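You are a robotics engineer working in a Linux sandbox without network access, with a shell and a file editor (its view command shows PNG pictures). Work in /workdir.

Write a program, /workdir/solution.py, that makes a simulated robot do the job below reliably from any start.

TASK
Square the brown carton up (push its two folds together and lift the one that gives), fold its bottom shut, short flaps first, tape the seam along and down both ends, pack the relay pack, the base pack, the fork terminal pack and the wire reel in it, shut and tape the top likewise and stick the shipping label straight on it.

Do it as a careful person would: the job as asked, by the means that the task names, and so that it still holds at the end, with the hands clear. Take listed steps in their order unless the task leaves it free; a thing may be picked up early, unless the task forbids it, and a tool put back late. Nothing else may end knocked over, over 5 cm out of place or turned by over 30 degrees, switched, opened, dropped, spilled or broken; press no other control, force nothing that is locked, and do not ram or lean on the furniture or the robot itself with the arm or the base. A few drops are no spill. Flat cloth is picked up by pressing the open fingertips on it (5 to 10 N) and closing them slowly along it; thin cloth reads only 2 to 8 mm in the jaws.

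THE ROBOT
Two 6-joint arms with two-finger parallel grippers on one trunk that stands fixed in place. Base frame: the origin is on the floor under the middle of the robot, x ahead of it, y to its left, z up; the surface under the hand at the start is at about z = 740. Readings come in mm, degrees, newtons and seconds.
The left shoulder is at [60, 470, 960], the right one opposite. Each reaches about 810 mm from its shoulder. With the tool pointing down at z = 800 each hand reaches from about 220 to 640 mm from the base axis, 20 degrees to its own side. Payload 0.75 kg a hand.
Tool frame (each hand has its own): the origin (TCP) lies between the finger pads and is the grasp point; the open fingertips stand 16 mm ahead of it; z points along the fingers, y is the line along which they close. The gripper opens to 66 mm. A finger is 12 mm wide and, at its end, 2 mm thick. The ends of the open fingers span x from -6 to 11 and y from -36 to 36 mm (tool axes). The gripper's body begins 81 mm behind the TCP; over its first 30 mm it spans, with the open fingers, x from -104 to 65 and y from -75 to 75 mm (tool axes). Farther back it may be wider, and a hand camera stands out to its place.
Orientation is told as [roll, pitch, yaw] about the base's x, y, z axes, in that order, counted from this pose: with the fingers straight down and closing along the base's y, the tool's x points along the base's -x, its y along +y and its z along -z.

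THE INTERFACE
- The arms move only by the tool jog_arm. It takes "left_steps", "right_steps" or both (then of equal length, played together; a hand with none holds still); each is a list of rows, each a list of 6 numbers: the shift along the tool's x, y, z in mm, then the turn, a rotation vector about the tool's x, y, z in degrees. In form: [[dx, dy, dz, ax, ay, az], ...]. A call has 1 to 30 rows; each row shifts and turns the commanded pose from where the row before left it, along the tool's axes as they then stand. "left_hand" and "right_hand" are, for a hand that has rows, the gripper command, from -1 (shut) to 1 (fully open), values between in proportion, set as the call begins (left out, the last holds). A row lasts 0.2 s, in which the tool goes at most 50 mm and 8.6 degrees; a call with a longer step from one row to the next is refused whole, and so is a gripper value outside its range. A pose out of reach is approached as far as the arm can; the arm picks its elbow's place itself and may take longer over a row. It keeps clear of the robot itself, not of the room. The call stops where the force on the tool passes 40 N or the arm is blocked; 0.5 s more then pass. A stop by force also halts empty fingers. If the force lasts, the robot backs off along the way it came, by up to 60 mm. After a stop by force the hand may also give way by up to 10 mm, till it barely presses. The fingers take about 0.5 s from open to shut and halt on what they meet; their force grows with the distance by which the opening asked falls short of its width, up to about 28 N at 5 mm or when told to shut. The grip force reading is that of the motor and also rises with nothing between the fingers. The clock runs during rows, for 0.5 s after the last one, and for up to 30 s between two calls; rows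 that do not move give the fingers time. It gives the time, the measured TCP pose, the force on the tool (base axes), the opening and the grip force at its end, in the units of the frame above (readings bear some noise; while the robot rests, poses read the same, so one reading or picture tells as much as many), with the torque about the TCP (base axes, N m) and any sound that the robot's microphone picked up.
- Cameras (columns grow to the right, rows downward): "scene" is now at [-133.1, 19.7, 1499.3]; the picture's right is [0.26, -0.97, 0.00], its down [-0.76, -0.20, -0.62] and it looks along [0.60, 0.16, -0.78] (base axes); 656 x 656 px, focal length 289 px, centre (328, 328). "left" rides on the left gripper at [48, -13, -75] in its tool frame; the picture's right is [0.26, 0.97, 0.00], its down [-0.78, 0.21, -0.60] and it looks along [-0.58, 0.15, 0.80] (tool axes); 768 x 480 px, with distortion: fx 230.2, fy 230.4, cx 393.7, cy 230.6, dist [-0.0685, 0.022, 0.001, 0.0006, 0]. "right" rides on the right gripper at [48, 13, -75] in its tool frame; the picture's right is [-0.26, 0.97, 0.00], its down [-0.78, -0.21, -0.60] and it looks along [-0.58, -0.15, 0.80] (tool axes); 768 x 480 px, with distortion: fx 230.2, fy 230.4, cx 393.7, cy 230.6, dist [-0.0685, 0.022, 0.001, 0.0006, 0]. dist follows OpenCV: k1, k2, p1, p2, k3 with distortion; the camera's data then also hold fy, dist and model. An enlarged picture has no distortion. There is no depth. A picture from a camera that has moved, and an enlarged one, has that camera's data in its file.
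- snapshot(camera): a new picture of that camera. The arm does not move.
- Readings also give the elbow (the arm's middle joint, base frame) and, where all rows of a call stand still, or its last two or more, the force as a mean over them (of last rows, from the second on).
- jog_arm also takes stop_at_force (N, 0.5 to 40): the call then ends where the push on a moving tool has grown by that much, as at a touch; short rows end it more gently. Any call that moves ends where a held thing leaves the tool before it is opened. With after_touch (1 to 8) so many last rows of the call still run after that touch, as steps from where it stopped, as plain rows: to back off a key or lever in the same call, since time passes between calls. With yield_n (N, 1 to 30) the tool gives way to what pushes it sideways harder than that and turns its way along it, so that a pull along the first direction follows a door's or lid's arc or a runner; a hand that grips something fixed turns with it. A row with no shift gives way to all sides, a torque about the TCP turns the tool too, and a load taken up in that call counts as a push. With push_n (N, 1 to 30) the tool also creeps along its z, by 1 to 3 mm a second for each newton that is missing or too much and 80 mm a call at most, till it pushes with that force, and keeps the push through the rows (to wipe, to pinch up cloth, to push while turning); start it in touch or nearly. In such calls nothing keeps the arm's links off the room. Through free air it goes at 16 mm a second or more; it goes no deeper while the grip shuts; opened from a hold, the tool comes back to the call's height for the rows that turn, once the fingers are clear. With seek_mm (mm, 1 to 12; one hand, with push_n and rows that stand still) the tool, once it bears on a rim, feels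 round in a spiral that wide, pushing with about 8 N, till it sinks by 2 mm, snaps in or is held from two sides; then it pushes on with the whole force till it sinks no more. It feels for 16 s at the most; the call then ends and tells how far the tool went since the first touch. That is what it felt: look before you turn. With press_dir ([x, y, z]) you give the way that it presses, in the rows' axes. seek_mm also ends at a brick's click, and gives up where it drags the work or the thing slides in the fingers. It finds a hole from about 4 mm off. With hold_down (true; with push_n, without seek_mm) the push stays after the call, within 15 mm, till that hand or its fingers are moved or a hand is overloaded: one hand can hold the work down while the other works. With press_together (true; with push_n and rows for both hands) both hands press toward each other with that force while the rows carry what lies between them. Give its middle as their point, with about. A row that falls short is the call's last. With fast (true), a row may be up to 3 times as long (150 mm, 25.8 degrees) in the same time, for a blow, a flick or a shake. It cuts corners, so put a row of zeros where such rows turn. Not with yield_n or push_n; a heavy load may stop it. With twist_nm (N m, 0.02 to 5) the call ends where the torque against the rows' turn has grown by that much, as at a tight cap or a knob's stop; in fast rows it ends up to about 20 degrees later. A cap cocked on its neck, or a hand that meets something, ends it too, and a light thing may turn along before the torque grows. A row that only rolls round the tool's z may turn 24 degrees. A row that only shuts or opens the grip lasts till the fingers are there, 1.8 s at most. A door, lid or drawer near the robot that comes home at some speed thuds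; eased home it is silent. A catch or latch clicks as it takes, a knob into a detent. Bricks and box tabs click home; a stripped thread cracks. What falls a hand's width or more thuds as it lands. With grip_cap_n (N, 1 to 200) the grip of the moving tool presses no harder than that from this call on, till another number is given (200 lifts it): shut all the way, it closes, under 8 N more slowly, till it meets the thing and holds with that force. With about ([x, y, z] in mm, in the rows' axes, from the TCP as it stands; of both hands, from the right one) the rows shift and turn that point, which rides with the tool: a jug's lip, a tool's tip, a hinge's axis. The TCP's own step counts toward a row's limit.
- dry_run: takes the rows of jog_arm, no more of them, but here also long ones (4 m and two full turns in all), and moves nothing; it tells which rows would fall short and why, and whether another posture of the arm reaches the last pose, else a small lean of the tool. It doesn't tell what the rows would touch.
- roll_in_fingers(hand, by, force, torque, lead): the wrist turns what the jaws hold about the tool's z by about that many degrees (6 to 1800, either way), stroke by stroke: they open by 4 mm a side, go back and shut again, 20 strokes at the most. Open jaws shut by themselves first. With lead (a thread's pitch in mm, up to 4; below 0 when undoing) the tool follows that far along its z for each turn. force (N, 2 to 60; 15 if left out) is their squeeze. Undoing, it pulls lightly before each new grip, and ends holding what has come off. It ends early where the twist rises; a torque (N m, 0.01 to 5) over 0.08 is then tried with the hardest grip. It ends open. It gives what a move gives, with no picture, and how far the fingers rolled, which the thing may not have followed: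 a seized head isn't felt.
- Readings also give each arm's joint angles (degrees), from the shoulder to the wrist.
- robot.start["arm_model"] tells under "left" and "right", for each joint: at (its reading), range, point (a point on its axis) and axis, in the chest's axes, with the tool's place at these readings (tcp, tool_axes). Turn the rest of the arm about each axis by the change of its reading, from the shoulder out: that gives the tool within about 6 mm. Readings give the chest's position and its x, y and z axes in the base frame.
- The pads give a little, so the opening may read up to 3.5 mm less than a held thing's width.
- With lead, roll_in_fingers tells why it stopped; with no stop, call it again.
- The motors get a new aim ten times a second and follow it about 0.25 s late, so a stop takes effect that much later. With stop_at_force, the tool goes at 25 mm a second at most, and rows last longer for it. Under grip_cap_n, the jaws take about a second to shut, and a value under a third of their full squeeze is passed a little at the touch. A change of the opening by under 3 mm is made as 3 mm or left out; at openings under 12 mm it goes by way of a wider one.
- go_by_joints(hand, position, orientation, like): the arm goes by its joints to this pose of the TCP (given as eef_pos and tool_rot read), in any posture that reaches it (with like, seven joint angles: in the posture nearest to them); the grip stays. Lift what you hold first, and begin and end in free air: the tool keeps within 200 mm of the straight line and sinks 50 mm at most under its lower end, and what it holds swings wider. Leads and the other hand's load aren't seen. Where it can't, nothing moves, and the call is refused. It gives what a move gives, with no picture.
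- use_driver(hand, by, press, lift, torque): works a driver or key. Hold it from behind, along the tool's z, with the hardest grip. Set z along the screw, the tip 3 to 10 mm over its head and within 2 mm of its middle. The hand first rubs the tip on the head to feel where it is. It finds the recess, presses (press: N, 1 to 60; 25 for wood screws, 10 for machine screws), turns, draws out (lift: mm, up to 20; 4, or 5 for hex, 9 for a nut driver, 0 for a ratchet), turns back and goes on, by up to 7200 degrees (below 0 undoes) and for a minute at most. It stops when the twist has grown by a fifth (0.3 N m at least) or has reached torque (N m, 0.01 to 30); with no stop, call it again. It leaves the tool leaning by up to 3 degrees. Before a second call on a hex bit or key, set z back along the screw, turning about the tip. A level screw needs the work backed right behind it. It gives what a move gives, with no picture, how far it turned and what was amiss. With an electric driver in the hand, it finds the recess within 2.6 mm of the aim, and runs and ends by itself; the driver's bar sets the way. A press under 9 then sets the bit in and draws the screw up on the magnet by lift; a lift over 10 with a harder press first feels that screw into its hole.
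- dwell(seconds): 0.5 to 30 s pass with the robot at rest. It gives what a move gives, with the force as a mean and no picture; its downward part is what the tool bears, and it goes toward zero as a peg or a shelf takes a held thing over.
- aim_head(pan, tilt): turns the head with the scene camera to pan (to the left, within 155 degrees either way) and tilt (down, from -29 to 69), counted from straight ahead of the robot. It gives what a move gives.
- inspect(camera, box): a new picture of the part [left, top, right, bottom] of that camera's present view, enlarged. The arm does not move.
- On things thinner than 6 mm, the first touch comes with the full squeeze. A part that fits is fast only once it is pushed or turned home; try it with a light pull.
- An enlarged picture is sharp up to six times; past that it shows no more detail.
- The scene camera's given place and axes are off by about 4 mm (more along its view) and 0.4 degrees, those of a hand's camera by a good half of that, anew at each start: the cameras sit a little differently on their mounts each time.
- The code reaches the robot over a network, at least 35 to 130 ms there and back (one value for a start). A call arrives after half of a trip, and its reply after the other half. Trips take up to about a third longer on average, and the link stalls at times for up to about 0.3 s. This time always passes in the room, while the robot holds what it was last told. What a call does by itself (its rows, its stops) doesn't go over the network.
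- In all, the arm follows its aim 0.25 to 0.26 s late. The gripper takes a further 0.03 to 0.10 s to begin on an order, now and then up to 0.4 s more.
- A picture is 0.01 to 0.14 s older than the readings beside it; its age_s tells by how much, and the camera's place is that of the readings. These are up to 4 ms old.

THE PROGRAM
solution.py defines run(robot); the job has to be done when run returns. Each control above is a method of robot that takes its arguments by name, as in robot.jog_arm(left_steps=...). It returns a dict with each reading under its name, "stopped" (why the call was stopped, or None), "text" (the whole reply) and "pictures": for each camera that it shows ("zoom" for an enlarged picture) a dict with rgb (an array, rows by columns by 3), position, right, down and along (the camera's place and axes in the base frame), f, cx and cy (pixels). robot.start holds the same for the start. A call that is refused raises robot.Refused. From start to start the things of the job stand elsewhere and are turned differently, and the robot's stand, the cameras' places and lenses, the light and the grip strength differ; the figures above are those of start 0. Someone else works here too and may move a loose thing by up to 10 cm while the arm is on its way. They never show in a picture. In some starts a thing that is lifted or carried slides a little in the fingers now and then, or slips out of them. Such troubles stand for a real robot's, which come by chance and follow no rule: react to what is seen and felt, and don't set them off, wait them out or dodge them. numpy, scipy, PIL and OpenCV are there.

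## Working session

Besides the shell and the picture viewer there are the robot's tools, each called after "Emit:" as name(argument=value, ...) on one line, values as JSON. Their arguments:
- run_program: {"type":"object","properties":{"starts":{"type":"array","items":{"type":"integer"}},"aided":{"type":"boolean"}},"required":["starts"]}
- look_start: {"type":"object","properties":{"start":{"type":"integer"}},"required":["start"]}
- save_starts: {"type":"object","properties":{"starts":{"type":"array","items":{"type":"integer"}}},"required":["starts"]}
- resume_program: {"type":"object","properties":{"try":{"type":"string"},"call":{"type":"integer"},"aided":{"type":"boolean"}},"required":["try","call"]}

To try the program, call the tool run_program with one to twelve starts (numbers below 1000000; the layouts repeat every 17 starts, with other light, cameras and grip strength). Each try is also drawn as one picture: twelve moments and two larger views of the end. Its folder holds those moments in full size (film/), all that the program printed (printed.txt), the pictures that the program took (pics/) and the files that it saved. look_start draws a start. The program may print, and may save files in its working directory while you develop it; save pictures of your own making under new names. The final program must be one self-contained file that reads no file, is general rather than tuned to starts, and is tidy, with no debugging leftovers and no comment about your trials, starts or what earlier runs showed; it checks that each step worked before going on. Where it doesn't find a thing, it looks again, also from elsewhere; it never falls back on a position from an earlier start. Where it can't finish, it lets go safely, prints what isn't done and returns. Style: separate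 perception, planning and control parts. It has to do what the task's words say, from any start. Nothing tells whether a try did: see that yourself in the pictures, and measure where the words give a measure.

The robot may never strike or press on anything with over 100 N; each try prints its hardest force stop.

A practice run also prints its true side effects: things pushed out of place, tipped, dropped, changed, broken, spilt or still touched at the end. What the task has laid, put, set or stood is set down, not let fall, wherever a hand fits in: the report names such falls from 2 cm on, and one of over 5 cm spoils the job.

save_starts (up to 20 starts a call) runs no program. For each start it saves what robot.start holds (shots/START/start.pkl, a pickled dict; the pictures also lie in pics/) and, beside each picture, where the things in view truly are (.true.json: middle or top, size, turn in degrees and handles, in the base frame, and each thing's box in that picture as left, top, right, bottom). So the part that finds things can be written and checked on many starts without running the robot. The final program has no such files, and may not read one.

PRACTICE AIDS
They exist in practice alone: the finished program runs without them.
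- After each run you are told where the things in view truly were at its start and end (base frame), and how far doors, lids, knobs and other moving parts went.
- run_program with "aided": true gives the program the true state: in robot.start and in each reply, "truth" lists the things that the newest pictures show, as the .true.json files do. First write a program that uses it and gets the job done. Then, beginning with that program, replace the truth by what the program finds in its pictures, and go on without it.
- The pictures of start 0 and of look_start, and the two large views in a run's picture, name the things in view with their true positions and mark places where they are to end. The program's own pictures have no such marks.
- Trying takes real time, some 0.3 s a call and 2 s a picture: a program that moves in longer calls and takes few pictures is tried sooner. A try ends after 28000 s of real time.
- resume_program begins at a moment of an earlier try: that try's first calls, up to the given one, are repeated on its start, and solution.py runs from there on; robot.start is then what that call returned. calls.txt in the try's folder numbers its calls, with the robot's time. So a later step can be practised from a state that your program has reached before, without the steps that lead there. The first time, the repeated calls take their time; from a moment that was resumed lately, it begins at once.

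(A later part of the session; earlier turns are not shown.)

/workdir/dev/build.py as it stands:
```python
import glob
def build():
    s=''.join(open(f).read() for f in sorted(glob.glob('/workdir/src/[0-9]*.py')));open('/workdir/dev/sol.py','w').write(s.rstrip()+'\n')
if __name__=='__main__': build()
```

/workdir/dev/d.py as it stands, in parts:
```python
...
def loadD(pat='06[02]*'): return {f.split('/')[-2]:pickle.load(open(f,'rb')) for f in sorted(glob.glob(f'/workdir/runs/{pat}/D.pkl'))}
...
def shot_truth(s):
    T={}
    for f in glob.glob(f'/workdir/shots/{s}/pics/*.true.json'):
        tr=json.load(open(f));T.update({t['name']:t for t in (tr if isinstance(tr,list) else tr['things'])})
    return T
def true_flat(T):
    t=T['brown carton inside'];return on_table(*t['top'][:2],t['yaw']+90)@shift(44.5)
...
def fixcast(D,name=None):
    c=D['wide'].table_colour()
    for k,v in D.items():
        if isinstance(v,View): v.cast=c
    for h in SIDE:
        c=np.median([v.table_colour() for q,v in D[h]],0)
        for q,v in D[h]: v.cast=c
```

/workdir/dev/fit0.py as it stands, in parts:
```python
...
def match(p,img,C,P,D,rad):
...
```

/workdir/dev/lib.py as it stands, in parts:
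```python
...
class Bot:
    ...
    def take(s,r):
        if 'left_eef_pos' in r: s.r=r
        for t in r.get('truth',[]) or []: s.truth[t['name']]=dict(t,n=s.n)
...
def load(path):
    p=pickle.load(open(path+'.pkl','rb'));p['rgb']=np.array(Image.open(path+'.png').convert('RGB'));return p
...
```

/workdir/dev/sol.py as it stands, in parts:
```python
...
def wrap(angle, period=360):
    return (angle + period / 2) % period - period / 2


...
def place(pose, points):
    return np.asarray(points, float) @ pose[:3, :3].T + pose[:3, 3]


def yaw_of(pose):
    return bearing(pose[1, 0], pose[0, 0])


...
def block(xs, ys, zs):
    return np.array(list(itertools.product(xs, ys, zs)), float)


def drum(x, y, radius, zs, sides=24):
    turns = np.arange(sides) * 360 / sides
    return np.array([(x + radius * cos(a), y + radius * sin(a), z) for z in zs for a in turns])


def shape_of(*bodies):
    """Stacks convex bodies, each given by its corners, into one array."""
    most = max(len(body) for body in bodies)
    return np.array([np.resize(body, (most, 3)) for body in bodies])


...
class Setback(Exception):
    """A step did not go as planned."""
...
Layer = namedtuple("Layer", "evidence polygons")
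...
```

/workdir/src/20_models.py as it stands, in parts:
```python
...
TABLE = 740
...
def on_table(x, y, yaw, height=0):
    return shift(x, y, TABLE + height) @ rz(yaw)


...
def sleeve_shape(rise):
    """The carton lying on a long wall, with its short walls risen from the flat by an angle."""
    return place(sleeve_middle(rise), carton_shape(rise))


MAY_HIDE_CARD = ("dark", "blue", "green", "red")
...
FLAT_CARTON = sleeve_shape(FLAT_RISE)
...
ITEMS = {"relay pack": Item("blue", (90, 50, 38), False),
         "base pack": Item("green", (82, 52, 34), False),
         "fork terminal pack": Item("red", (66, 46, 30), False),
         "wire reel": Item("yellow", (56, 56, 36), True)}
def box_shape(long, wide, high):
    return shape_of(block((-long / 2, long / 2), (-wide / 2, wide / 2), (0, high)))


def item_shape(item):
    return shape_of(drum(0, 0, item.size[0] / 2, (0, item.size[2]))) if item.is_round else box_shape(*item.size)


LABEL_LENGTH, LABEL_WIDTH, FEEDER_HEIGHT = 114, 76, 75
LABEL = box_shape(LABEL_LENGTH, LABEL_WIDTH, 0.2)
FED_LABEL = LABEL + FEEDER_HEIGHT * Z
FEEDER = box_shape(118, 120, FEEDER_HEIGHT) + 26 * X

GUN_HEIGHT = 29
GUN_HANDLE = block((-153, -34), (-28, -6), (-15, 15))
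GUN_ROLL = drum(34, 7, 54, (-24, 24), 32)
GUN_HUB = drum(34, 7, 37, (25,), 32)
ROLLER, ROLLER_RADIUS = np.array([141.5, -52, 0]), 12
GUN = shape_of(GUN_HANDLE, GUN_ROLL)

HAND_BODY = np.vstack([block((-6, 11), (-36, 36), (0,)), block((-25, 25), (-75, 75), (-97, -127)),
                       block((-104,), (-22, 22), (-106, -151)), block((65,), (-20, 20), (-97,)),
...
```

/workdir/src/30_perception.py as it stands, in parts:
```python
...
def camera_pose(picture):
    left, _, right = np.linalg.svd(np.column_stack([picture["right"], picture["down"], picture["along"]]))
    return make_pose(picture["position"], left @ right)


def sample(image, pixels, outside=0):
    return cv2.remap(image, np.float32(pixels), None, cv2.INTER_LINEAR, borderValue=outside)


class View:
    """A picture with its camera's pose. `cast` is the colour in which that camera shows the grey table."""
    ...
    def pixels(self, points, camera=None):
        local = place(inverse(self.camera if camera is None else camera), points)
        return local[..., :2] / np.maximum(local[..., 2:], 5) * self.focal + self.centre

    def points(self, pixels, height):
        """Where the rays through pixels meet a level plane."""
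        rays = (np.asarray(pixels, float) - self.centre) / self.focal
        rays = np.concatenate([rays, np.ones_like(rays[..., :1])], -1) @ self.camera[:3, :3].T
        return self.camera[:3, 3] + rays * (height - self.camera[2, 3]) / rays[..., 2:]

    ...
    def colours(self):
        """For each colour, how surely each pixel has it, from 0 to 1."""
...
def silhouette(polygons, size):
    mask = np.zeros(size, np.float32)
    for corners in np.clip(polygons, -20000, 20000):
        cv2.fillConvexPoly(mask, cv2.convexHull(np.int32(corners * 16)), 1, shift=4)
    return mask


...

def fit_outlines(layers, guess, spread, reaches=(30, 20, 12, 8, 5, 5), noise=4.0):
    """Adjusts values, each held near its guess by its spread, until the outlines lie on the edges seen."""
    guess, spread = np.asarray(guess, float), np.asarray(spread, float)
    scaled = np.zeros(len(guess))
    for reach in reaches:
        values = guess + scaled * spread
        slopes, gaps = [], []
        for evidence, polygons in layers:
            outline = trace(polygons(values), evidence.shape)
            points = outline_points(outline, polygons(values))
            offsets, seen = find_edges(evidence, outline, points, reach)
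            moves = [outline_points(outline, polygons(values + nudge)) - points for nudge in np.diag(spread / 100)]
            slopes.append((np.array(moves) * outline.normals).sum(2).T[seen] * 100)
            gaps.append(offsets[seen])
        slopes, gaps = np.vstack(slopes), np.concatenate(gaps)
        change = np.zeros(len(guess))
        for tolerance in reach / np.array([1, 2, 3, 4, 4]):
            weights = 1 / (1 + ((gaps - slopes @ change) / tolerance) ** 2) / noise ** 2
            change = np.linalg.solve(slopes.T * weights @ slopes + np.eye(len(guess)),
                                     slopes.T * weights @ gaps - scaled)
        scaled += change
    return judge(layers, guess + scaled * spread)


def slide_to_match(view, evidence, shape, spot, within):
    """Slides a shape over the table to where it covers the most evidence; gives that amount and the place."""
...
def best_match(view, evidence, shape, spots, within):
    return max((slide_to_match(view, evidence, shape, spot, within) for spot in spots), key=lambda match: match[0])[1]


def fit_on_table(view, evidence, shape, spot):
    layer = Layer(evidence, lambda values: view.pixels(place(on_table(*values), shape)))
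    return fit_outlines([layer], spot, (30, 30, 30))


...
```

View /workdir/v/a.png

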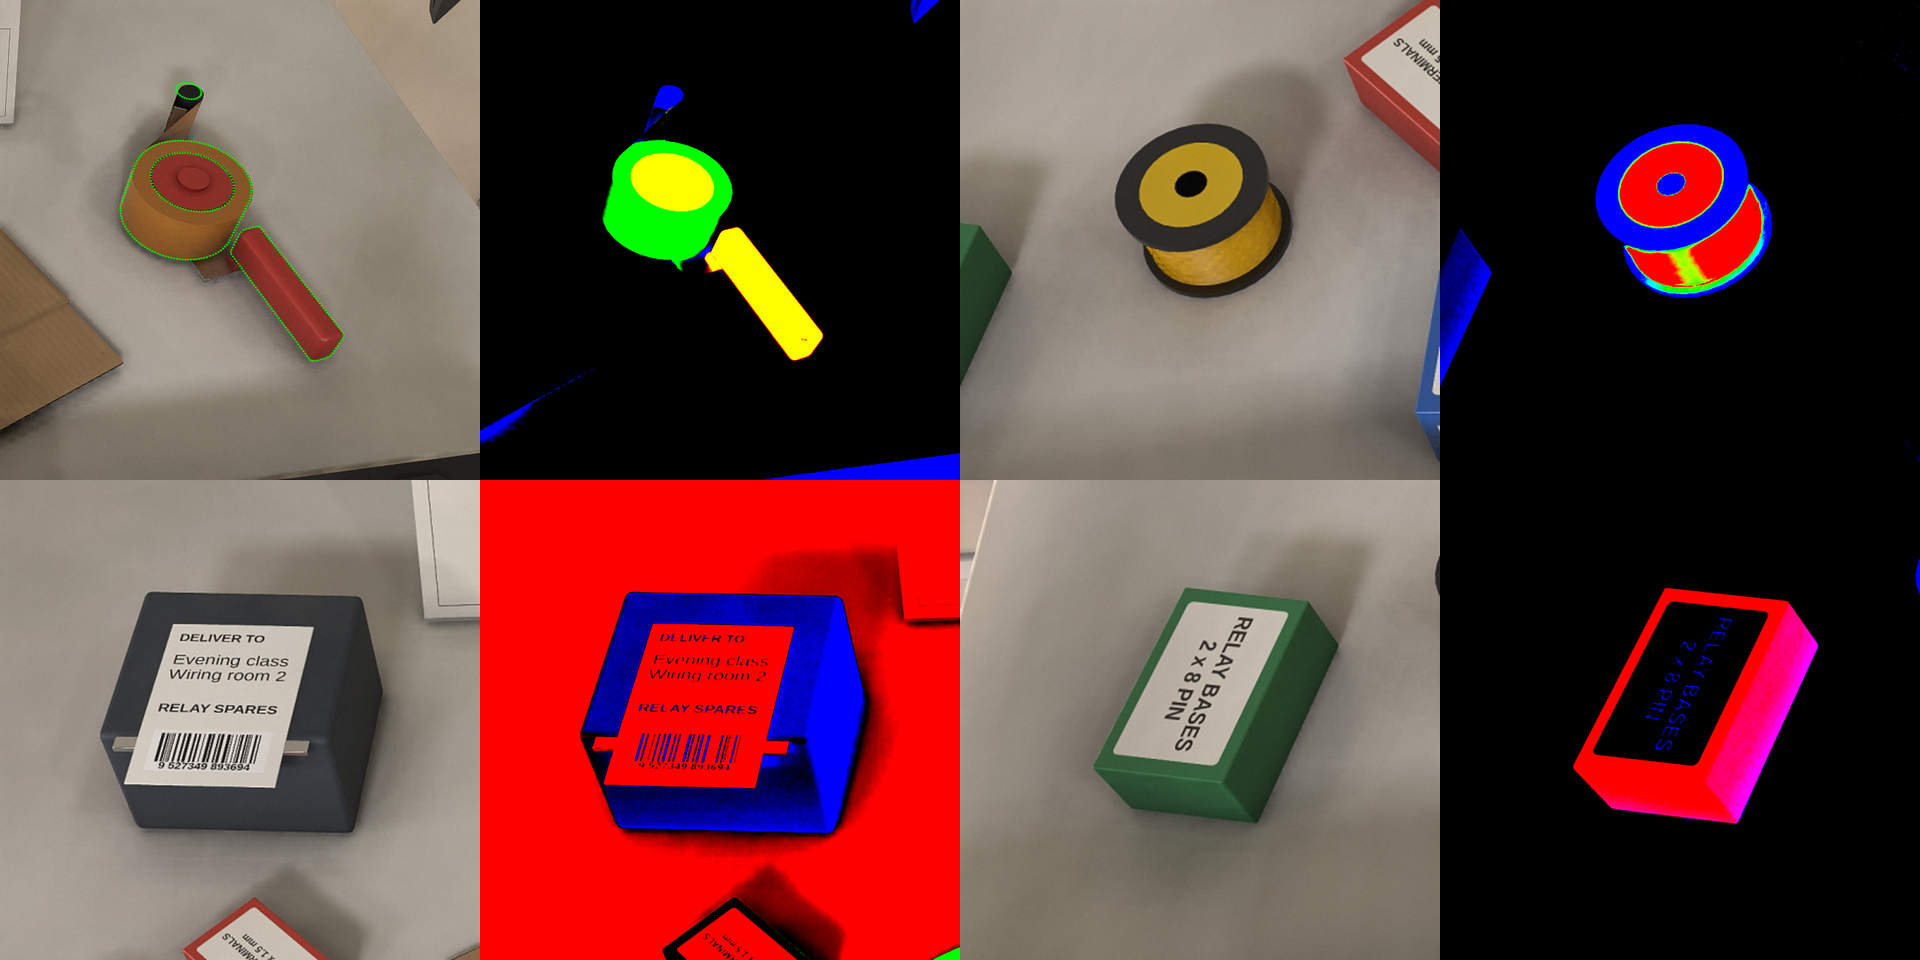

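```bash
cd /workdir && for r in 006 008 022 023 027 029; do echo "#### $r"; cat runs/${r}_*/solution.py | grep -v '^import\|^from' | cut -c1-260 | head -40; done
```

```text
#### 006
def run(robot):
    b=Bot(robot)
    try:
        def CF():
            t=b.truth['brown carton inside'];R=rz(t['yaw']+90);return T(A(*t['top'][:2],740)+R@A(44.5,0,0),R)
        # sweep relay pack aside (experiment only), drag carton
        C=CF()
        RR=axes((0,.3,-.95),x=(0,0,-1))
        b.move(right=[C@tip((0,-75,100),RR),C@tip((0,-75,10),RR)],tag='on')
        b.move(right=C@tip((0,-75,-2),RR),v=4,tag='press')
        D=T((410,0,740))
        b.move(right=D@tip((0,-75,-2),RR),v=5,tag='drag');b.carton()
        b.move(right=D@tip((0,-200,200),RR),left=[tip((403,100,900),DOWN@rz(90)),tip((403,110,762),DOWN@rz(90))],grip={'left':40})
        b.move(left=[tip((403,300,762),DOWN@rz(90)),tip((403,280,850),DOWN@rz(90))],v=15)
        b.pic('scene','s0');C=CF()
        RL=axes((0,-.7,-.7),x=(0,0,-1))
        RR=axes((0,.5,-.86),x=(0,0,-1))
        b.move(left=[C@tip((0,130,100),RL),C@tip((0,130,5),RL)],right=[C@tip((0,-280,100),RR),C@tip((0,-280,8),RR)],grip={'left':40,'right':40},v=15,tag='above')
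        b.move(left=[C@tip((0,125,0),RL),C@tip((0,103,0),RL)],right=[C@tip((0,-275,0),RR),C@tip((0,-251,0),RR)],v=4,tag='in')
        b.move(right=[C@tip((0,-110-(150-8*max(0,1-a/60))*cs(a)[0],-3+(150-8*max(0,1-a/60))*cs(a)[1]),RR) for a in range(5,66,10)],v=6,tag='up');b.carton()
        b.move(right=C@tip((0,-280,120),RR),left=C@tip((-100,150,100),RL),v=10);b.pic('scene','s1');b.carton();C=CF()
        RP=axes((.62,-.35,-.7),y=(0,1,0))@rz(0)
        RP=axes((.65,-.3,-.65),x=(0,0,-1))
        print(ik('left',C@tip((-115,-30,0),RP)))
        b.move(left=[C@tip((-170,100,100),RP),C@tip((-170,-30,80),RP),C@tip((-112,-30,20),RP)],v=15)
        b.move(left=C@tip((-112,-30,0),RP),right=[C@tip((0,-290,20),RR)],v=6,tag='pin');b.zoom(A(400,0,800),600,'b0')
    finally: b.save()
#### 008
def run(robot):
    b=resumed(robot,'006',8)
    try:
        C=CF(b)
        RL=axes((0,-.7,-.7),x=(0,0,-1))
        RR=axes((0,.5,-.86),x=(0,0,-1))
        b.move(right=C@tip((0,-225,3),RR),v=4,tag='in');C=CF(b)
        rr=lambda a:150-30*max(0,1-a/70)
        b.move(right=[C@tip((0,-110-rr(a)*cs(a)[0],3+rr(a)*cs(a)[1]),RR) for a in range(5,76,10)],v=6,tag='up');b.carton()
        b.move(right=C@tip((0,-300,120),RR),v=10);b.pic('scene');b.carton();C=CF(b)
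        def V(a,r): return C@tip((0,-110-r*cs(a)[0],3+r*cs(a)[1]),axes((0,cs(15+a*.4)[0],-cs(15+a*.4)[1]),x=(-1,0,0)))
        for top in (120,135,150,165):
            a0=180-b.truth['brown carton back wall']['now'];C=CF(b)
            b.move(right=[V(a0,190),V(a0,148)],grip={'right':26},v=12)
            b.move(right=[V(a,143) for a in np.linspace(a0,max(a0,75),5)],v=10,tag='75');b.carton()
            if top==120: b.move(left=T((0,120,150))@b.cmd['left'])
            for t in (100,top):
                b.move(right=[V(a,143) for a in np.linspace(max(a0,75) if t==100 else 100,t,5)],v=10,tag='over');b.carton()
            b.zoom(A(400,0,800),600,f'b{top}')
            b.move(right=[V(a,160) for a in np.linspace(top,50,8)]+[V(50,220)],v=15,tag='back');b.carton()
    finally: b.save()
#### 022
def run(robot):
    b=resumed(robot,'009',34)
    try:
        C=CF(b);K=C@T((0,-13,77))
        def two(K,back,tilt,lean=0):
            return {h:K@T((-100,s*111,0),rx(lean)@ry(tilt-90)@DOWN)@T((0,0,-back)) for h,s in (('left',1),('right',-1))}
        go=lambda L,**kw:go2(b,L,**kw)
        for h in HANDS: goj(b,h,T((0,0,150))@b.at(h))
        for h in HANDS: M=two(T((0,0,120))@K,60,40,10)[h];goj(b,h,M,ik(h,M)[0])
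        go([two(T((0,0,10))@K,50,25,10)],grip={'left':45,'right':45},v=12)
        go([two(K,0,25,10)],v=8);b.move(grip={'left':0,'right':0},wait=3)
        go([two(T((410,-20,870),ry(25)),0,25,5),two(T((370,-30,905),ry(60)),0,25),two(T((350,-30,890),ry(90)),0,25)],v=10,w=5)
        go([two(T((350,-30,862),ry(90)),0,25)],v=6,tag='down')
        b.move(grip={'left':40,'right':40},wait=3);go([two(T((350,-30,862),ry(90)),60,10)]);b.zoom(A(370,-30,880),450,'a0');b.carton()
        S=SF(b);print(S[:3,3],rpy(T(R=S[:3,:3]@DOWN)))
        def sh(a,r,tilt):
            return {h:S@tip((s*(110-r*cs(a)[1]),0,172+r*cs(a)[0]),axes((-s*cs(tilt)[0],0,-cs(tilt)[1]),x=(0,0,-1))) for h,s in (('left',1),('right',-1))}
        go([sh(-20,120,45),sh(-35,55,40)],grip={'left':0,'right':0})
        go([sh(a,45,40+a*.1) for a in range(0,91,15)],v=8,tag='90');b.zoom(A(370,-30,880),450,'a1')
        go([sh(a,45,50) for a in (105,120)],v=6,tag='120')
        go([sh(a,45,55) for a in (135,150)],v=6,tag='150');b.zoom(A(370,-30,880),450,'a2')
        go([sh(a,45,50) for a in (110,60,0)]+[sh(-45,120,45)],v=12);b.zoom(A(370,-30,880),450,'a3');b.carton()
    finally: b.save()
#### 023
def run(robot):
    b=resumed(robot,'022',43)
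    try:
        def two(K,back,tilt,lean=0):
            return {h:K@T((-100,s*111,0),rx(lean)@ry(tilt-90)@DOWN)@T((0,0,-back)) for h,s in (('left',1),('right',-1))}
        go=lambda L,**kw:go2(b,L,**kw)
        b.move(grip={'left':40,'right':40},wait=3,tag='open');go([two(T((350,-30,862),ry(90)),85,5)],tag='up');b.zoom(A(370,-30,880),450,'a0');b.carton()
        S=SF(b);print(S[:3,3],rpy(T(R=S[:3,:3]@DOWN)))
        def sh(a,r,tilt):
            return {h:S@tip((s*(110-r*cs(a)[1]),0,172+r*cs(a)[0]),axes((-s*cs(tilt)[0],0,-cs(tilt)[1]),x=(0,0,-1))) for h,s in (('left',1),('right',-1))}
        go([sh(-20,140,45),sh(-35,55,40)],grip={'left':0,'right':0},tag='pre')
        go([sh(a,45,40+a*.1) for a in range(0,91,15)],v=8,tag='90');b.zoom(A(370,-30,880),450,'a1')
        go([sh(a,45,50) for a in (105,120)],v=6,tag='120')
        go([sh(a,45,55) for a in (135,150)],v=6,tag='150');b.zoom(A(370,-30,880),450,'a2')
        go([sh(a,45,50) for a in (110,60,0)]+[sh(-45,120,45)],v=12);b.zoom(A(370,-30,880),450,'a3');b.carton()
    finally: b.save()
#### 027
def run(robot):
    b=resumed(robot,'023',57)
    try:
        def go(L,**kw):
            b.move(**{h:[l[h] for l in L] for h in L[-1]},**kw);print([b.truth[f'brown carton {h} bottom flap']['now'] for h in HANDS],b.truth['brown carton']['centre'])
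        S=SF(b)
        def sh(x,z):
            return {h:S@tip((s*(111-x),-18,172+z),axes((-s*.14,-.26,-.96),x=(0,1,0))) for h,s in (('left',1),('right',-1))}
        go([{h:T((0,0,60))@b.cmd[h] for h in HANDS},sh(30,130),sh(30,15)]);
        for x,z in ((28,-10),(26,-25),(18,-28),(10,-28)):
            go([sh(x,z)],v=4,tag=f'{x} {z}')
        b.zoom(A(370,-30,880),450,'a0')
        go([sh(25,-20),sh(30,110)],v=10);b.zoom(A(370,-30,880),450,'a1');b.carton();print(b.n)
    finally: b.save()
#### 029
def run(robot):
    b=resumed(robot,'027',60)
    try:
        go=lambda L,**kw:go2(b,L,**kw)
        S=SF(b)
        b.call('dwell',seconds=12);b.carton()
        go([{h:T((0,0,135))@b.cmd[h] for h in HANDS}])
        for i in range(2): b.call('dwell',seconds=15);b.carton()
        def pin(S,up):
            return {'left':S@T((50,-76,236+up),axes((-.5,0,-.86),x=(1,0,0))),'right':S@T((-50,76,236+up),axes((.1,0,-1),x=(-1,0,0)))}
        go([pin(S,60),pin(S,0)],grip={'left':45,'right':45},v=15)
        b.move(grip={'left':0,'right':0},wait=3)
        S1=T((385,-50,740),rz(155))
        go([pin(S,35)]+[pin(interp(S,S1,t),35) for t in np.linspace(0,1,8)[1:]]+[pin(S1,3)],v=10,w=5)
        b.move(grip={'left':40,'right':40},wait=3);go([pin(S1,70)]);b.zoom(A(385,-50,880),450,'a0');S=SF(b);print(b.n)
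        def R(s,t): return axes((0,-s*cs(t)[0],-cs(t)[1]),x=(0,0,-1))
        def lg(a,r,t): return {h:S@tip((15,s*(79-r*cs(a)[1]),184+r*cs(a)[0]),R(s,t)) for h,s in (('left',-1),('right',1))}
        go([lg(-25,150,45),lg(-30,65,30)],grip={'right':30,'left':55})
        go([lg(a,50,30+a*.1) for a in (0,20,40,60)],v=8,tag='60')
        go([lg(a,45,30+a*.1) for a in (75,90)],v=8,tag='90');b.zoom(A(385,-50,880),450,'a1')
        go([{'right':S@tip((15,45,172),R(1,40)),'left':S@tip((15,-25,196),R(-1,30))},{'right':S@tip((15,45,172),R(1,40)),'left':S@tip((15,14,196),R(-1,22))}],v=6,tag='over');b.zoom(A(385,-50,880),450,'a2')
        go([{'left':S@tip((15,14,168),R(-1,22))}],v=6,tag='press')
        go([{'right':S@tip((15,80,260),R(1,40))}]);b.zoom(A(385,-50,880),450,'a3');b.carton()
        b.move(right=T((350,-420,1050),DOWN));b.pic('right')
        t=b.truth['red tape gun'];G=T(t['centre'],rz(t['yaw']))
        H0=T((-46,-17,-8),DOWN);H=T((-46,-17,-8),ry(-39)@DOWN)
        b.move(right=[G@T((0,0,90))@H0,G@H0],grip={'right':55},v=15)
        b.move(grip={'right':0},wait=6,grip_cap_n=14)
        b.move(right=G@T((0,0,220))@H0,v=10)
        b.move(grip={'right':0},wait=3,grip_cap_n=200);print(b.n)
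    finally: b.save()
```

View /workdir/v/lay.png

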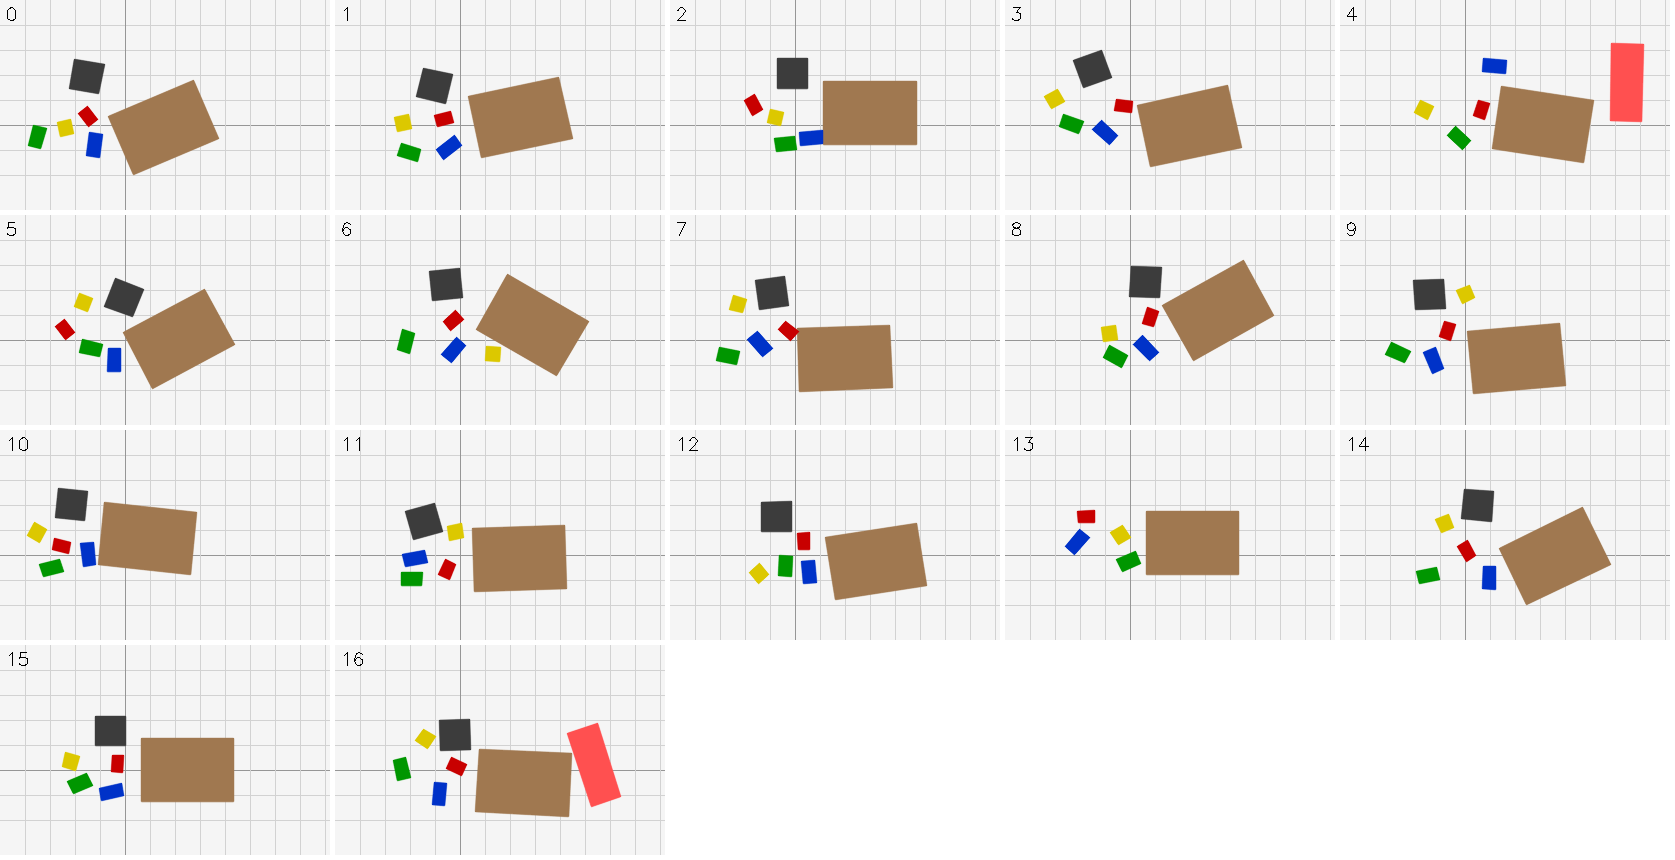

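```bash
cd /workdir && python3 - <<'E'
p='src/20_models.py';s=open(p).read()
a=s.index('GUN_HEIGHT =');b=s.index('HAND_BODY =')
s=s[:a]+'''GUN_HEIGHT = 29
GUN_HANDLE = np.vstack([block((-154.5, -26), (-23, -8), (-13, 13)), block((-151, -29), (-26.5, -4.5), (-13, 13)),
                        block((-151, -29), (-23, -8), (-17, 17))])
GUN = shape_of(GUN_HANDLE, drum(34, 10.5, 52.2, (-25, 25), 32))
ROLLER, ROLLER_RADIUS = np.array([141.5, -50.5, 0]), 12

'''+s[b:]
s=s.replace('''def item_shape(item):
    return shape_of(drum(0, 0, item.size[0] / 2, (0, item.size[2]))) if item.is_round else box_shape(*item.size)


LABEL_LENGTH''','''REEL_DISC = shape_of(drum(0, 0, 19.2, (36,)))
LABEL_LENGTH''')
open(p,'w').write(s)
E
cat > src/35_finding.py <<'E'
# ----------------------------------------------------------------------------------------------
# Perception: the things of the job
# ----------------------------------------------------------------------------------------------

Thing = namedtuple("Thing", "pose size")
Bench = namedtuple("Bench", "near far left")


def require(fit, what, seen=0.45, agreement=0.8):
    if fit.seen < seen or fit.agreement < agreement:
        raise Setback(f"the {what} is not seen as expected")
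    return fit.values


def blobs(mask, least_area):
    contours, _ = cv2.findContours(np.uint8(mask), cv2.RETR_EXTERNAL, cv2.CHAIN_APPROX_SIMPLE)
    return [hull for hull in map(cv2.convexHull, contours) if cv2.contourArea(hull) >= least_area]


def filled(evidence):
    """Counts what a coloured rim encloses, such as a printed label, as part of the thing."""
    mask = np.zeros(evidence.shape, np.uint8)
    for hull in blobs(evidence > 0.5, 20):
        cv2.fillConvexPoly(mask, hull, 1)
    return np.where(cv2.erode(mask, np.ones((3, 3))) > 0, np.float32(1), evidence)


def without(view, evidence, bodies):
    """The evidence with what belongs to other known bodies struck out."""
    mask = cv2.dilate(silhouette(view.pixels(bodies), evidence.shape), np.ones((9, 9)))
    return np.minimum(evidence, 1 - mask)


def find_bench(view, known):
    """The table's near and left edges, and the foot of the leaflet, which stands below its brown drawings."""
    xs, ys = np.arange(180, 420, 2), np.arange(-500, 600, 2)
    grey = sample(view.colours["grey"], view.pixels(block(xs, ys, (TABLE,))).reshape(len(xs), -1, 2))
    near = np.argmin(np.cumsum(grey[:, ys < 200].mean(1) - 0.42)[xs < 320])
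    strip = grey[near + 3:near + 22, ys >= 0].mean(0)
    drawings = without(view, view.evidence("card", "orange"), known) > 0.5
    feet = [view.points(hull[:, 0], TABLE + 22) for hull in blobs(drawings, 100)]
    feet = [foot[:, 0].min() for foot in feet if foot[:, 0].min() > xs[near] + 340 and abs(foot[:, 1].mean()) < 480]
    return Bench(xs[near], min(feet, default=xs[near] + 390), 2 * np.argmax(np.cumsum(strip - 0.6)))


def spot_item(view, item, gun):
    """The rough place of an item in a view of the whole table."""
    evidence = without(view, filled(view.evidence(item.colour, hiding=())), place(gun, GUN))
    shape = shape_of(drum(0, 0, item.size[1] / 2, (6, item.size[2])))
    score, spot = slide_to_match(view, np.maximum(evidence, -0.1), shape, (430, 50, 0), 420)
    if score < 3:
        raise Setback(f"nothing {item.colour} is in view")
    return on_table(*spot)


def fit_item(view, item, rough):
    """An item's place in a close view, with its size as it lies."""
    if item.is_round:
        evidence = view.evidence(item.colour, hiding=())
        ringed = evidence - cv2.blur(evidence, (45, 45)) + 2 * cv2.blur(view.colours["dark"], (45, 45)) * (evidence > 0)
        spot = best_match(view, evidence + ringed, REEL_DISC, [(*rough[:2, 3], 0)], 30)
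        return Thing(on_table(*require(fit_on_table(view, evidence, REEL_DISC, spot), "reel")[:2], 0), item.size)
    evidence = filled(view.evidence(item.colour))
    fits = {}
    for size in (item.size, *(tuple(np.take(item.size, order)) for order in ((0, 2, 1), (1, 2, 0)))):
        spot = best_match(view, evidence, box_shape(*size), [(*rough[:2, 3], a) for a in range(0, 180, 15)], 40)
        fits[size] = fit_on_table(view, evidence, box_shape(*size), spot)
    size = max(fits, key=lambda size: fits[size].agreement + 0.1 * (size == item.size))
    return Thing(on_table(*require(fits[size], f"{item.colour} pack", agreement=0.7)), size)


def spot_feeder(view):
    behind_base = silhouette(view.pixels(shape_of(block((330, 900), (-900, 700), (TABLE,)))), view.rgb.shape[:2])
    evidence = (2 * view.colours["dark"] * behind_base - 1) * 0.7 + 0.3
    return on_table(*best_match(view, evidence, FEEDER, [(560, 80, 0)], 220))


def fit_fed_label(view, rough):
    """The label on its feeder; its x points from the overhanging end to the other."""
    dark = 1 - view.colours["white"]
    feeder = best_match(view, filled(2 * dark - 1), FEEDER, [(*rough[:2, 3], a) for a in range(-40, 41, 10)], 50)
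    evidence = cv2.morphologyEx(1 - 2 * dark, cv2.MORPH_CLOSE, np.ones((7, 7)))
    return on_table(*require(fit_on_table(view, evidence, FED_LABEL, feeder), "label", agreement=0.7))


def spot_gun(view):
    spots = [(480, -550, yaw) for yaw in range(-180, 180, 15)]
    return on_table(*best_match(view, view.evidence("red", "orange"), GUN + GUN_HEIGHT * Z, spots, 300), GUN_HEIGHT)


def fit_lying_gun(view, rough):
    evidence, shape = view.evidence("red", "orange"), GUN + GUN_HEIGHT * Z
    spot = best_match(view, evidence, shape, [(*rough[:2, 3], yaw_of(rough) + a) for a in (-12, 0, 12)], 30)
    return on_table(*require(fit_on_table(view, evidence, shape, spot), "tape gun", 0.3, 0.7), GUN_HEIGHT)


def spot_sleeve(view, rises):
    """The rough place of the lying carton and the rise of its short walls."""
    evidence = view.evidence("card", hiding=())
    matches = [(*slide_to_match(view, evidence, sleeve_shape(rise), (400, -120, yaw), 300), rise)
               for rise in rises for yaw in range(-60, 61, 12)]
    _, spot, rise = max(matches, key=lambda match: match[0])
    return on_table(*spot), rise


def fit_sleeve(view, rough, rise):
    layer = Layer(view.evidence("card", hiding=MAY_HIDE_CARD),
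                  lambda values: view.pixels(place(on_table(*values[:3]), sleeve_shape(values[3]))))
    fit = fit_outlines([layer], (*rough[:2, 3], yaw_of(rough), rise), (30, 30, 20, 1 + rise / 3),
                       reaches=(50, 30, 20, 12, 8, 5))
    *spot, rise = require(fit, "lying carton", 0.4, 0.65)
    return on_table(*spot), rise


E
cd dev && python3 - <<'E'
from d import *
import time
np.set_printoptions(precision=1)
def sp(P): return np.r_[P[:2,3],yaw_of(P)]
for n,D in loadD().items():
    fixcast(D);T=D['truth'];w=D['wide'];t0=time.time()
    def err(P,k,dy=90,per=180): t=T[k];return np.r_[P[:2,3]-t['centre'][:2],wrap(yaw_of(P)-t['yaw']-dy,per)]
    g0=spot_gun(w);g=fit_lying_gun(D['gun'],g0);c0,r=spot_sleeve(w,[2]);c,r=fit_sleeve(D['flat'],c0,r)
    print(n,'gun',err(g0,'red tape gun',0),err(g,'red tape gun',0),'carton',err(c,'brown carton'),round(r,1),find_bench(w,place(c,FLAT_CARTON)))
    if 'wire reel' in D:
        print('   ',*[(err(spot_item(w,i,g),k)[:2],err(fit_item(D[k],i,spot_item(w,i,g)).pose,k))[j] for k,i in ITEMS.items() for j in(0,1)])
        f=spot_feeder(w);print('   ',err(f,'shipping label'),err(fit_fed_label(D['label feeder'],f),'shipping label'),time.time()-t0)
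for s in range(17):
    p=pickle.load(open(f'/workdir/shots/{s}/start.pkl','rb'))['pictures']['scene'];p=dict(p,rgb=cv2.resize(p['rgb'],None,fx=1.5,fy=1.5),f=p['f']*1.5,cx=p['cx']*1.5,cy=p['cy']*1.5)
    v=View(p,camera_pose(p));T=shot_truth(s);l=T['shipping label'];print(s,np.array(find_bench(v,place(true_flat(T),FLAT_CARTON))),l['centre'][:2],l['yaw']+90,sp(spot_feeder(v))[:2],sp(spot_gun(v)))
E
```

```text
060_start10 gun [ 1.1  2.1 -3. ] [0.8 7.2 0. ] carton [ 2.1  5.6 -0.5] 1.6 Bench(near=np.int64(266), far=np.float64(708.4730412537695), left=np.int64(480))
062_start0 gun [-3.1 10.7  5. ] [ 0.5  2.9 -0. ] carton [-3.4  2.5 -0.2] 1.8 Bench(near=np.int64(218), far=np.float64(656.0458937995342), left=np.int64(468))
    [-15.    0.4] [-5.8  1.6  1.1] [-24.3  -0.9] [-5.9 -0.2  1.5] [-13.5   1.4] [-5.3  1.9 -0.6] [-7.7  3.2] [ -5.3   0.8 -12. ]
    [-12.9 -10.5  10. ] [-7.1  1.9 -0. ] 1.5894551277160645
062_start2 gun [-8.2 -0.5  5. ] [-0.7 -1.2 -0.5] carton [-1.  -0.7 -0.5] 2.2 Bench(near=np.int64(266), far=np.float64(716.5927687497898), left=np.int64(324))
    [-7.6 16.6] [-0.7 -1.4 -0.3] [-2.  -0.4] [-0.2 -0.2  0.1] [-11.8  -7.9] [ 0.9 -0.7 -0.2] [  2.5 -10.1] [ 0.4 -0.7 13. ]
    [12.1 -0.6  0. ] [-0.4 -1.4 -0.2] 1.6050715446472168
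062_start8 gun [11.  14.2  2. ] [ 9.1  7.2 -0.2] carton [ 6.1  6.7 -0.1] 1.7 Bench(near=np.int64(270), far=np.float64(723.6345385013144), left=np.int64(280))
    [ 4.4 11.8] [ 4.7  5.6 -0.1] [1.4 4.3] [4.8 6.  0.4] [-6.9  6.3] [5.2 6.7 1.1] [-1. 14.] [ 4.9  6.6 83. ]Traceback (most recent call last):
  File "<stdin>", line 12, in <module>
  File "/workdir/dev/sol.py", line 564, in fit_fed_label
    return on_table(*require(fit_on_table(view, evidence, FED_LABEL, feeder), "label", agreement=0.7))
                     ~~~~~~~^^^^^^^^^^^^^^^^^^^^^^^^^^^^^^^^^^^^^^^^^^^^^^^^^^^^^^^^^^^^^^^^^^^^^^^^^
  File "/workdir/dev/sol.py", line 492, in require
    raise Setback(f"the {what} is not seen as expected")
sol.Setback: the label is not seen as expected
```

```bash
cd /workdir && python3 - <<'E'
p='src/35_finding.py';s=open(p).read()
s=s.replace('''    dark = 1 - view.colours["white"]
    feeder = best_match(view, filled(2 * dark - 1), FEEDER, [(*rough[:2, 3], a) for a in range(-40, 41, 10)], 50)
    evidence = cv2.morphologyEx(1 - 2 * dark, cv2.MORPH_CLOSE, np.ones((7, 7)))
''','''    spots = [(*rough[:2, 3], yaw) for yaw in range(-40, 41, 10)]
    feeder = best_match(view, view.colours["dark"] - 0.25, FEEDER, spots, 50)
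    evidence = cv2.morphologyEx(view.evidence("white", hiding=()), cv2.MORPH_CLOSE, np.ones((7, 7)))
''').replace('''    evidence = (2 * view.colours["dark"] * behind_base - 1) * 0.7 + 0.3
    return on_table(*best_match(view, evidence, FEEDER''','''    return on_table(*best_match(view, view.colours["dark"] * behind_base - 0.25, FEEDER''')
open(p,'w').write(s)
p='src/30_perception.py';s=open(p).read()
s=s.replace("reaches=(30, 20, 12, 8, 5, 5)","reaches=(40, 25, 15, 8, 5, 5)")
open(p,'w').write(s)
E
cd dev && cat > tf.py <<'E'
from d import *
np.set_printoptions(precision=0)
def sp(P): return np.r_[P[:2,3],yaw_of(P)]
for n,D in loadD('062*').items():
    fixcast(D);T=D['truth'];w=D['wide'];t=T['shipping label']
    print(sp(fit_fed_label(D['label feeder'],spot_feeder(w))),t['centre'],t['yaw']+90)
for s in range(17):
    p=pickle.load(open(f'/workdir/shots/{s}/start.pkl','rb'))['pictures']['scene'];p=dict(p,rgb=cv2.resize(p['rgb'],None,fx=1.5,fy=1.5),f=p['f']*1.5,cx=p['cx']*1.5,cy=p['cy']*1.5)
    v=View(p,camera_pose(p));T=shot_truth(s);l=T['shipping label'];print(s,np.array(find_bench(v,place(true_flat(T),FLAT_CARTON))),l['centre'][:2],l['yaw']+90,sp(spot_feeder(v))[:2],sp(spot_gun(v)),sp(true_flat(T)))
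E
python3 tf.py
```

```text
[562. 160. -10.] [569.0, 158.0, 815.0] -10.0
[580.   9.  -0.] [580.0, 10.0, 815.0] 0.0
[611. -54.  -2.] [606.0, -61.0, 815.0] -2.0
0 [218. 686. 464.] [569.0, 158.0] -10.0 [705. 395.] [ 464. -491.   15.] [361. -85.  23.]
1 [216. 677. 412.] [531.0, 107.0] -13.0 [719. 301.] [ 460. -491.   15.] [ 415. -168.   12.]
2 [266. 733. 324.] [580.0, 10.0] 0.0 [715. 115.] [ 478. -610.   15.] [ 450. -225.    0.]
3 [260. 625. 424.] [600.0, 140.0] 20.0 [719. 294.] [ 523. -517.  -15.] [ 380. -164.   12.]
4 [264. 695. 322.] [587.0, 10.0] -1.0 [705.  12.] [ 572. -649.    0.] [ 414. -237.   -9.]
5 [220. 686. 382.] [545.0, 12.0] -21.0 [704. 254.] [ 421. -598.   15.] [ 370. -149.   28.]
6 [264. 680. 368.] [596.0, 54.0] 6.0 [701. 173.] [ 546. -604.  -15.] [ 497. -224.  -30.]
7 [228. 705. 430.] [563.0, 89.0] 8.0 [720. 251.] [ 450. -508.  -15.] [ 324. -124.    2.]
8 [270. 724. 280.] [606.0, -61.0] -2.0 [705. 132.] [ 509. -645.   15.] [ 481. -287.   29.]
9 [218. 651. 418.] [556.0, 141.0] 2.0 [691. 226.] [ 425. -548.   30.] [ 319. -131.    5.]
10 [266 656 482] [575.0, 216.0] -6.0 [714. -92.] [ 478. -413.    0.] [474. -16.  -6.]
11 [224. 652. 384.] [509.0, 136.0] 15.0 [708. 281.] [ 528. -594.   15.] [ 382. -163.    2.]
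12 [216. 615. 314.] [527.0, 74.0] 1.0 [685.  49.] [ 449. -653.  -15.] [ 362. -249.    9.]
13 [262. 713. 378.] [580.0, 60.0] 0.0 [561.  62.] [ 470. -546.   15.] [ 450. -175.    0.]
14 [216. 665. 266.] [573.0, -49.0] -5.0 [707. 118.] [ 466. -709.   30.] [ 362. -291.   26.]
15 [220. 675. 368.] [530.0, 60.0] 0.0 [697. 159.] [ 422. -566.   15.] [ 400. -175.    0.]
16 [218. 704. 378.] [514.0, 19.0] 1.0 [519.  20.] [ 417. -542.   15.] [ 352. -179.   -3.]
```

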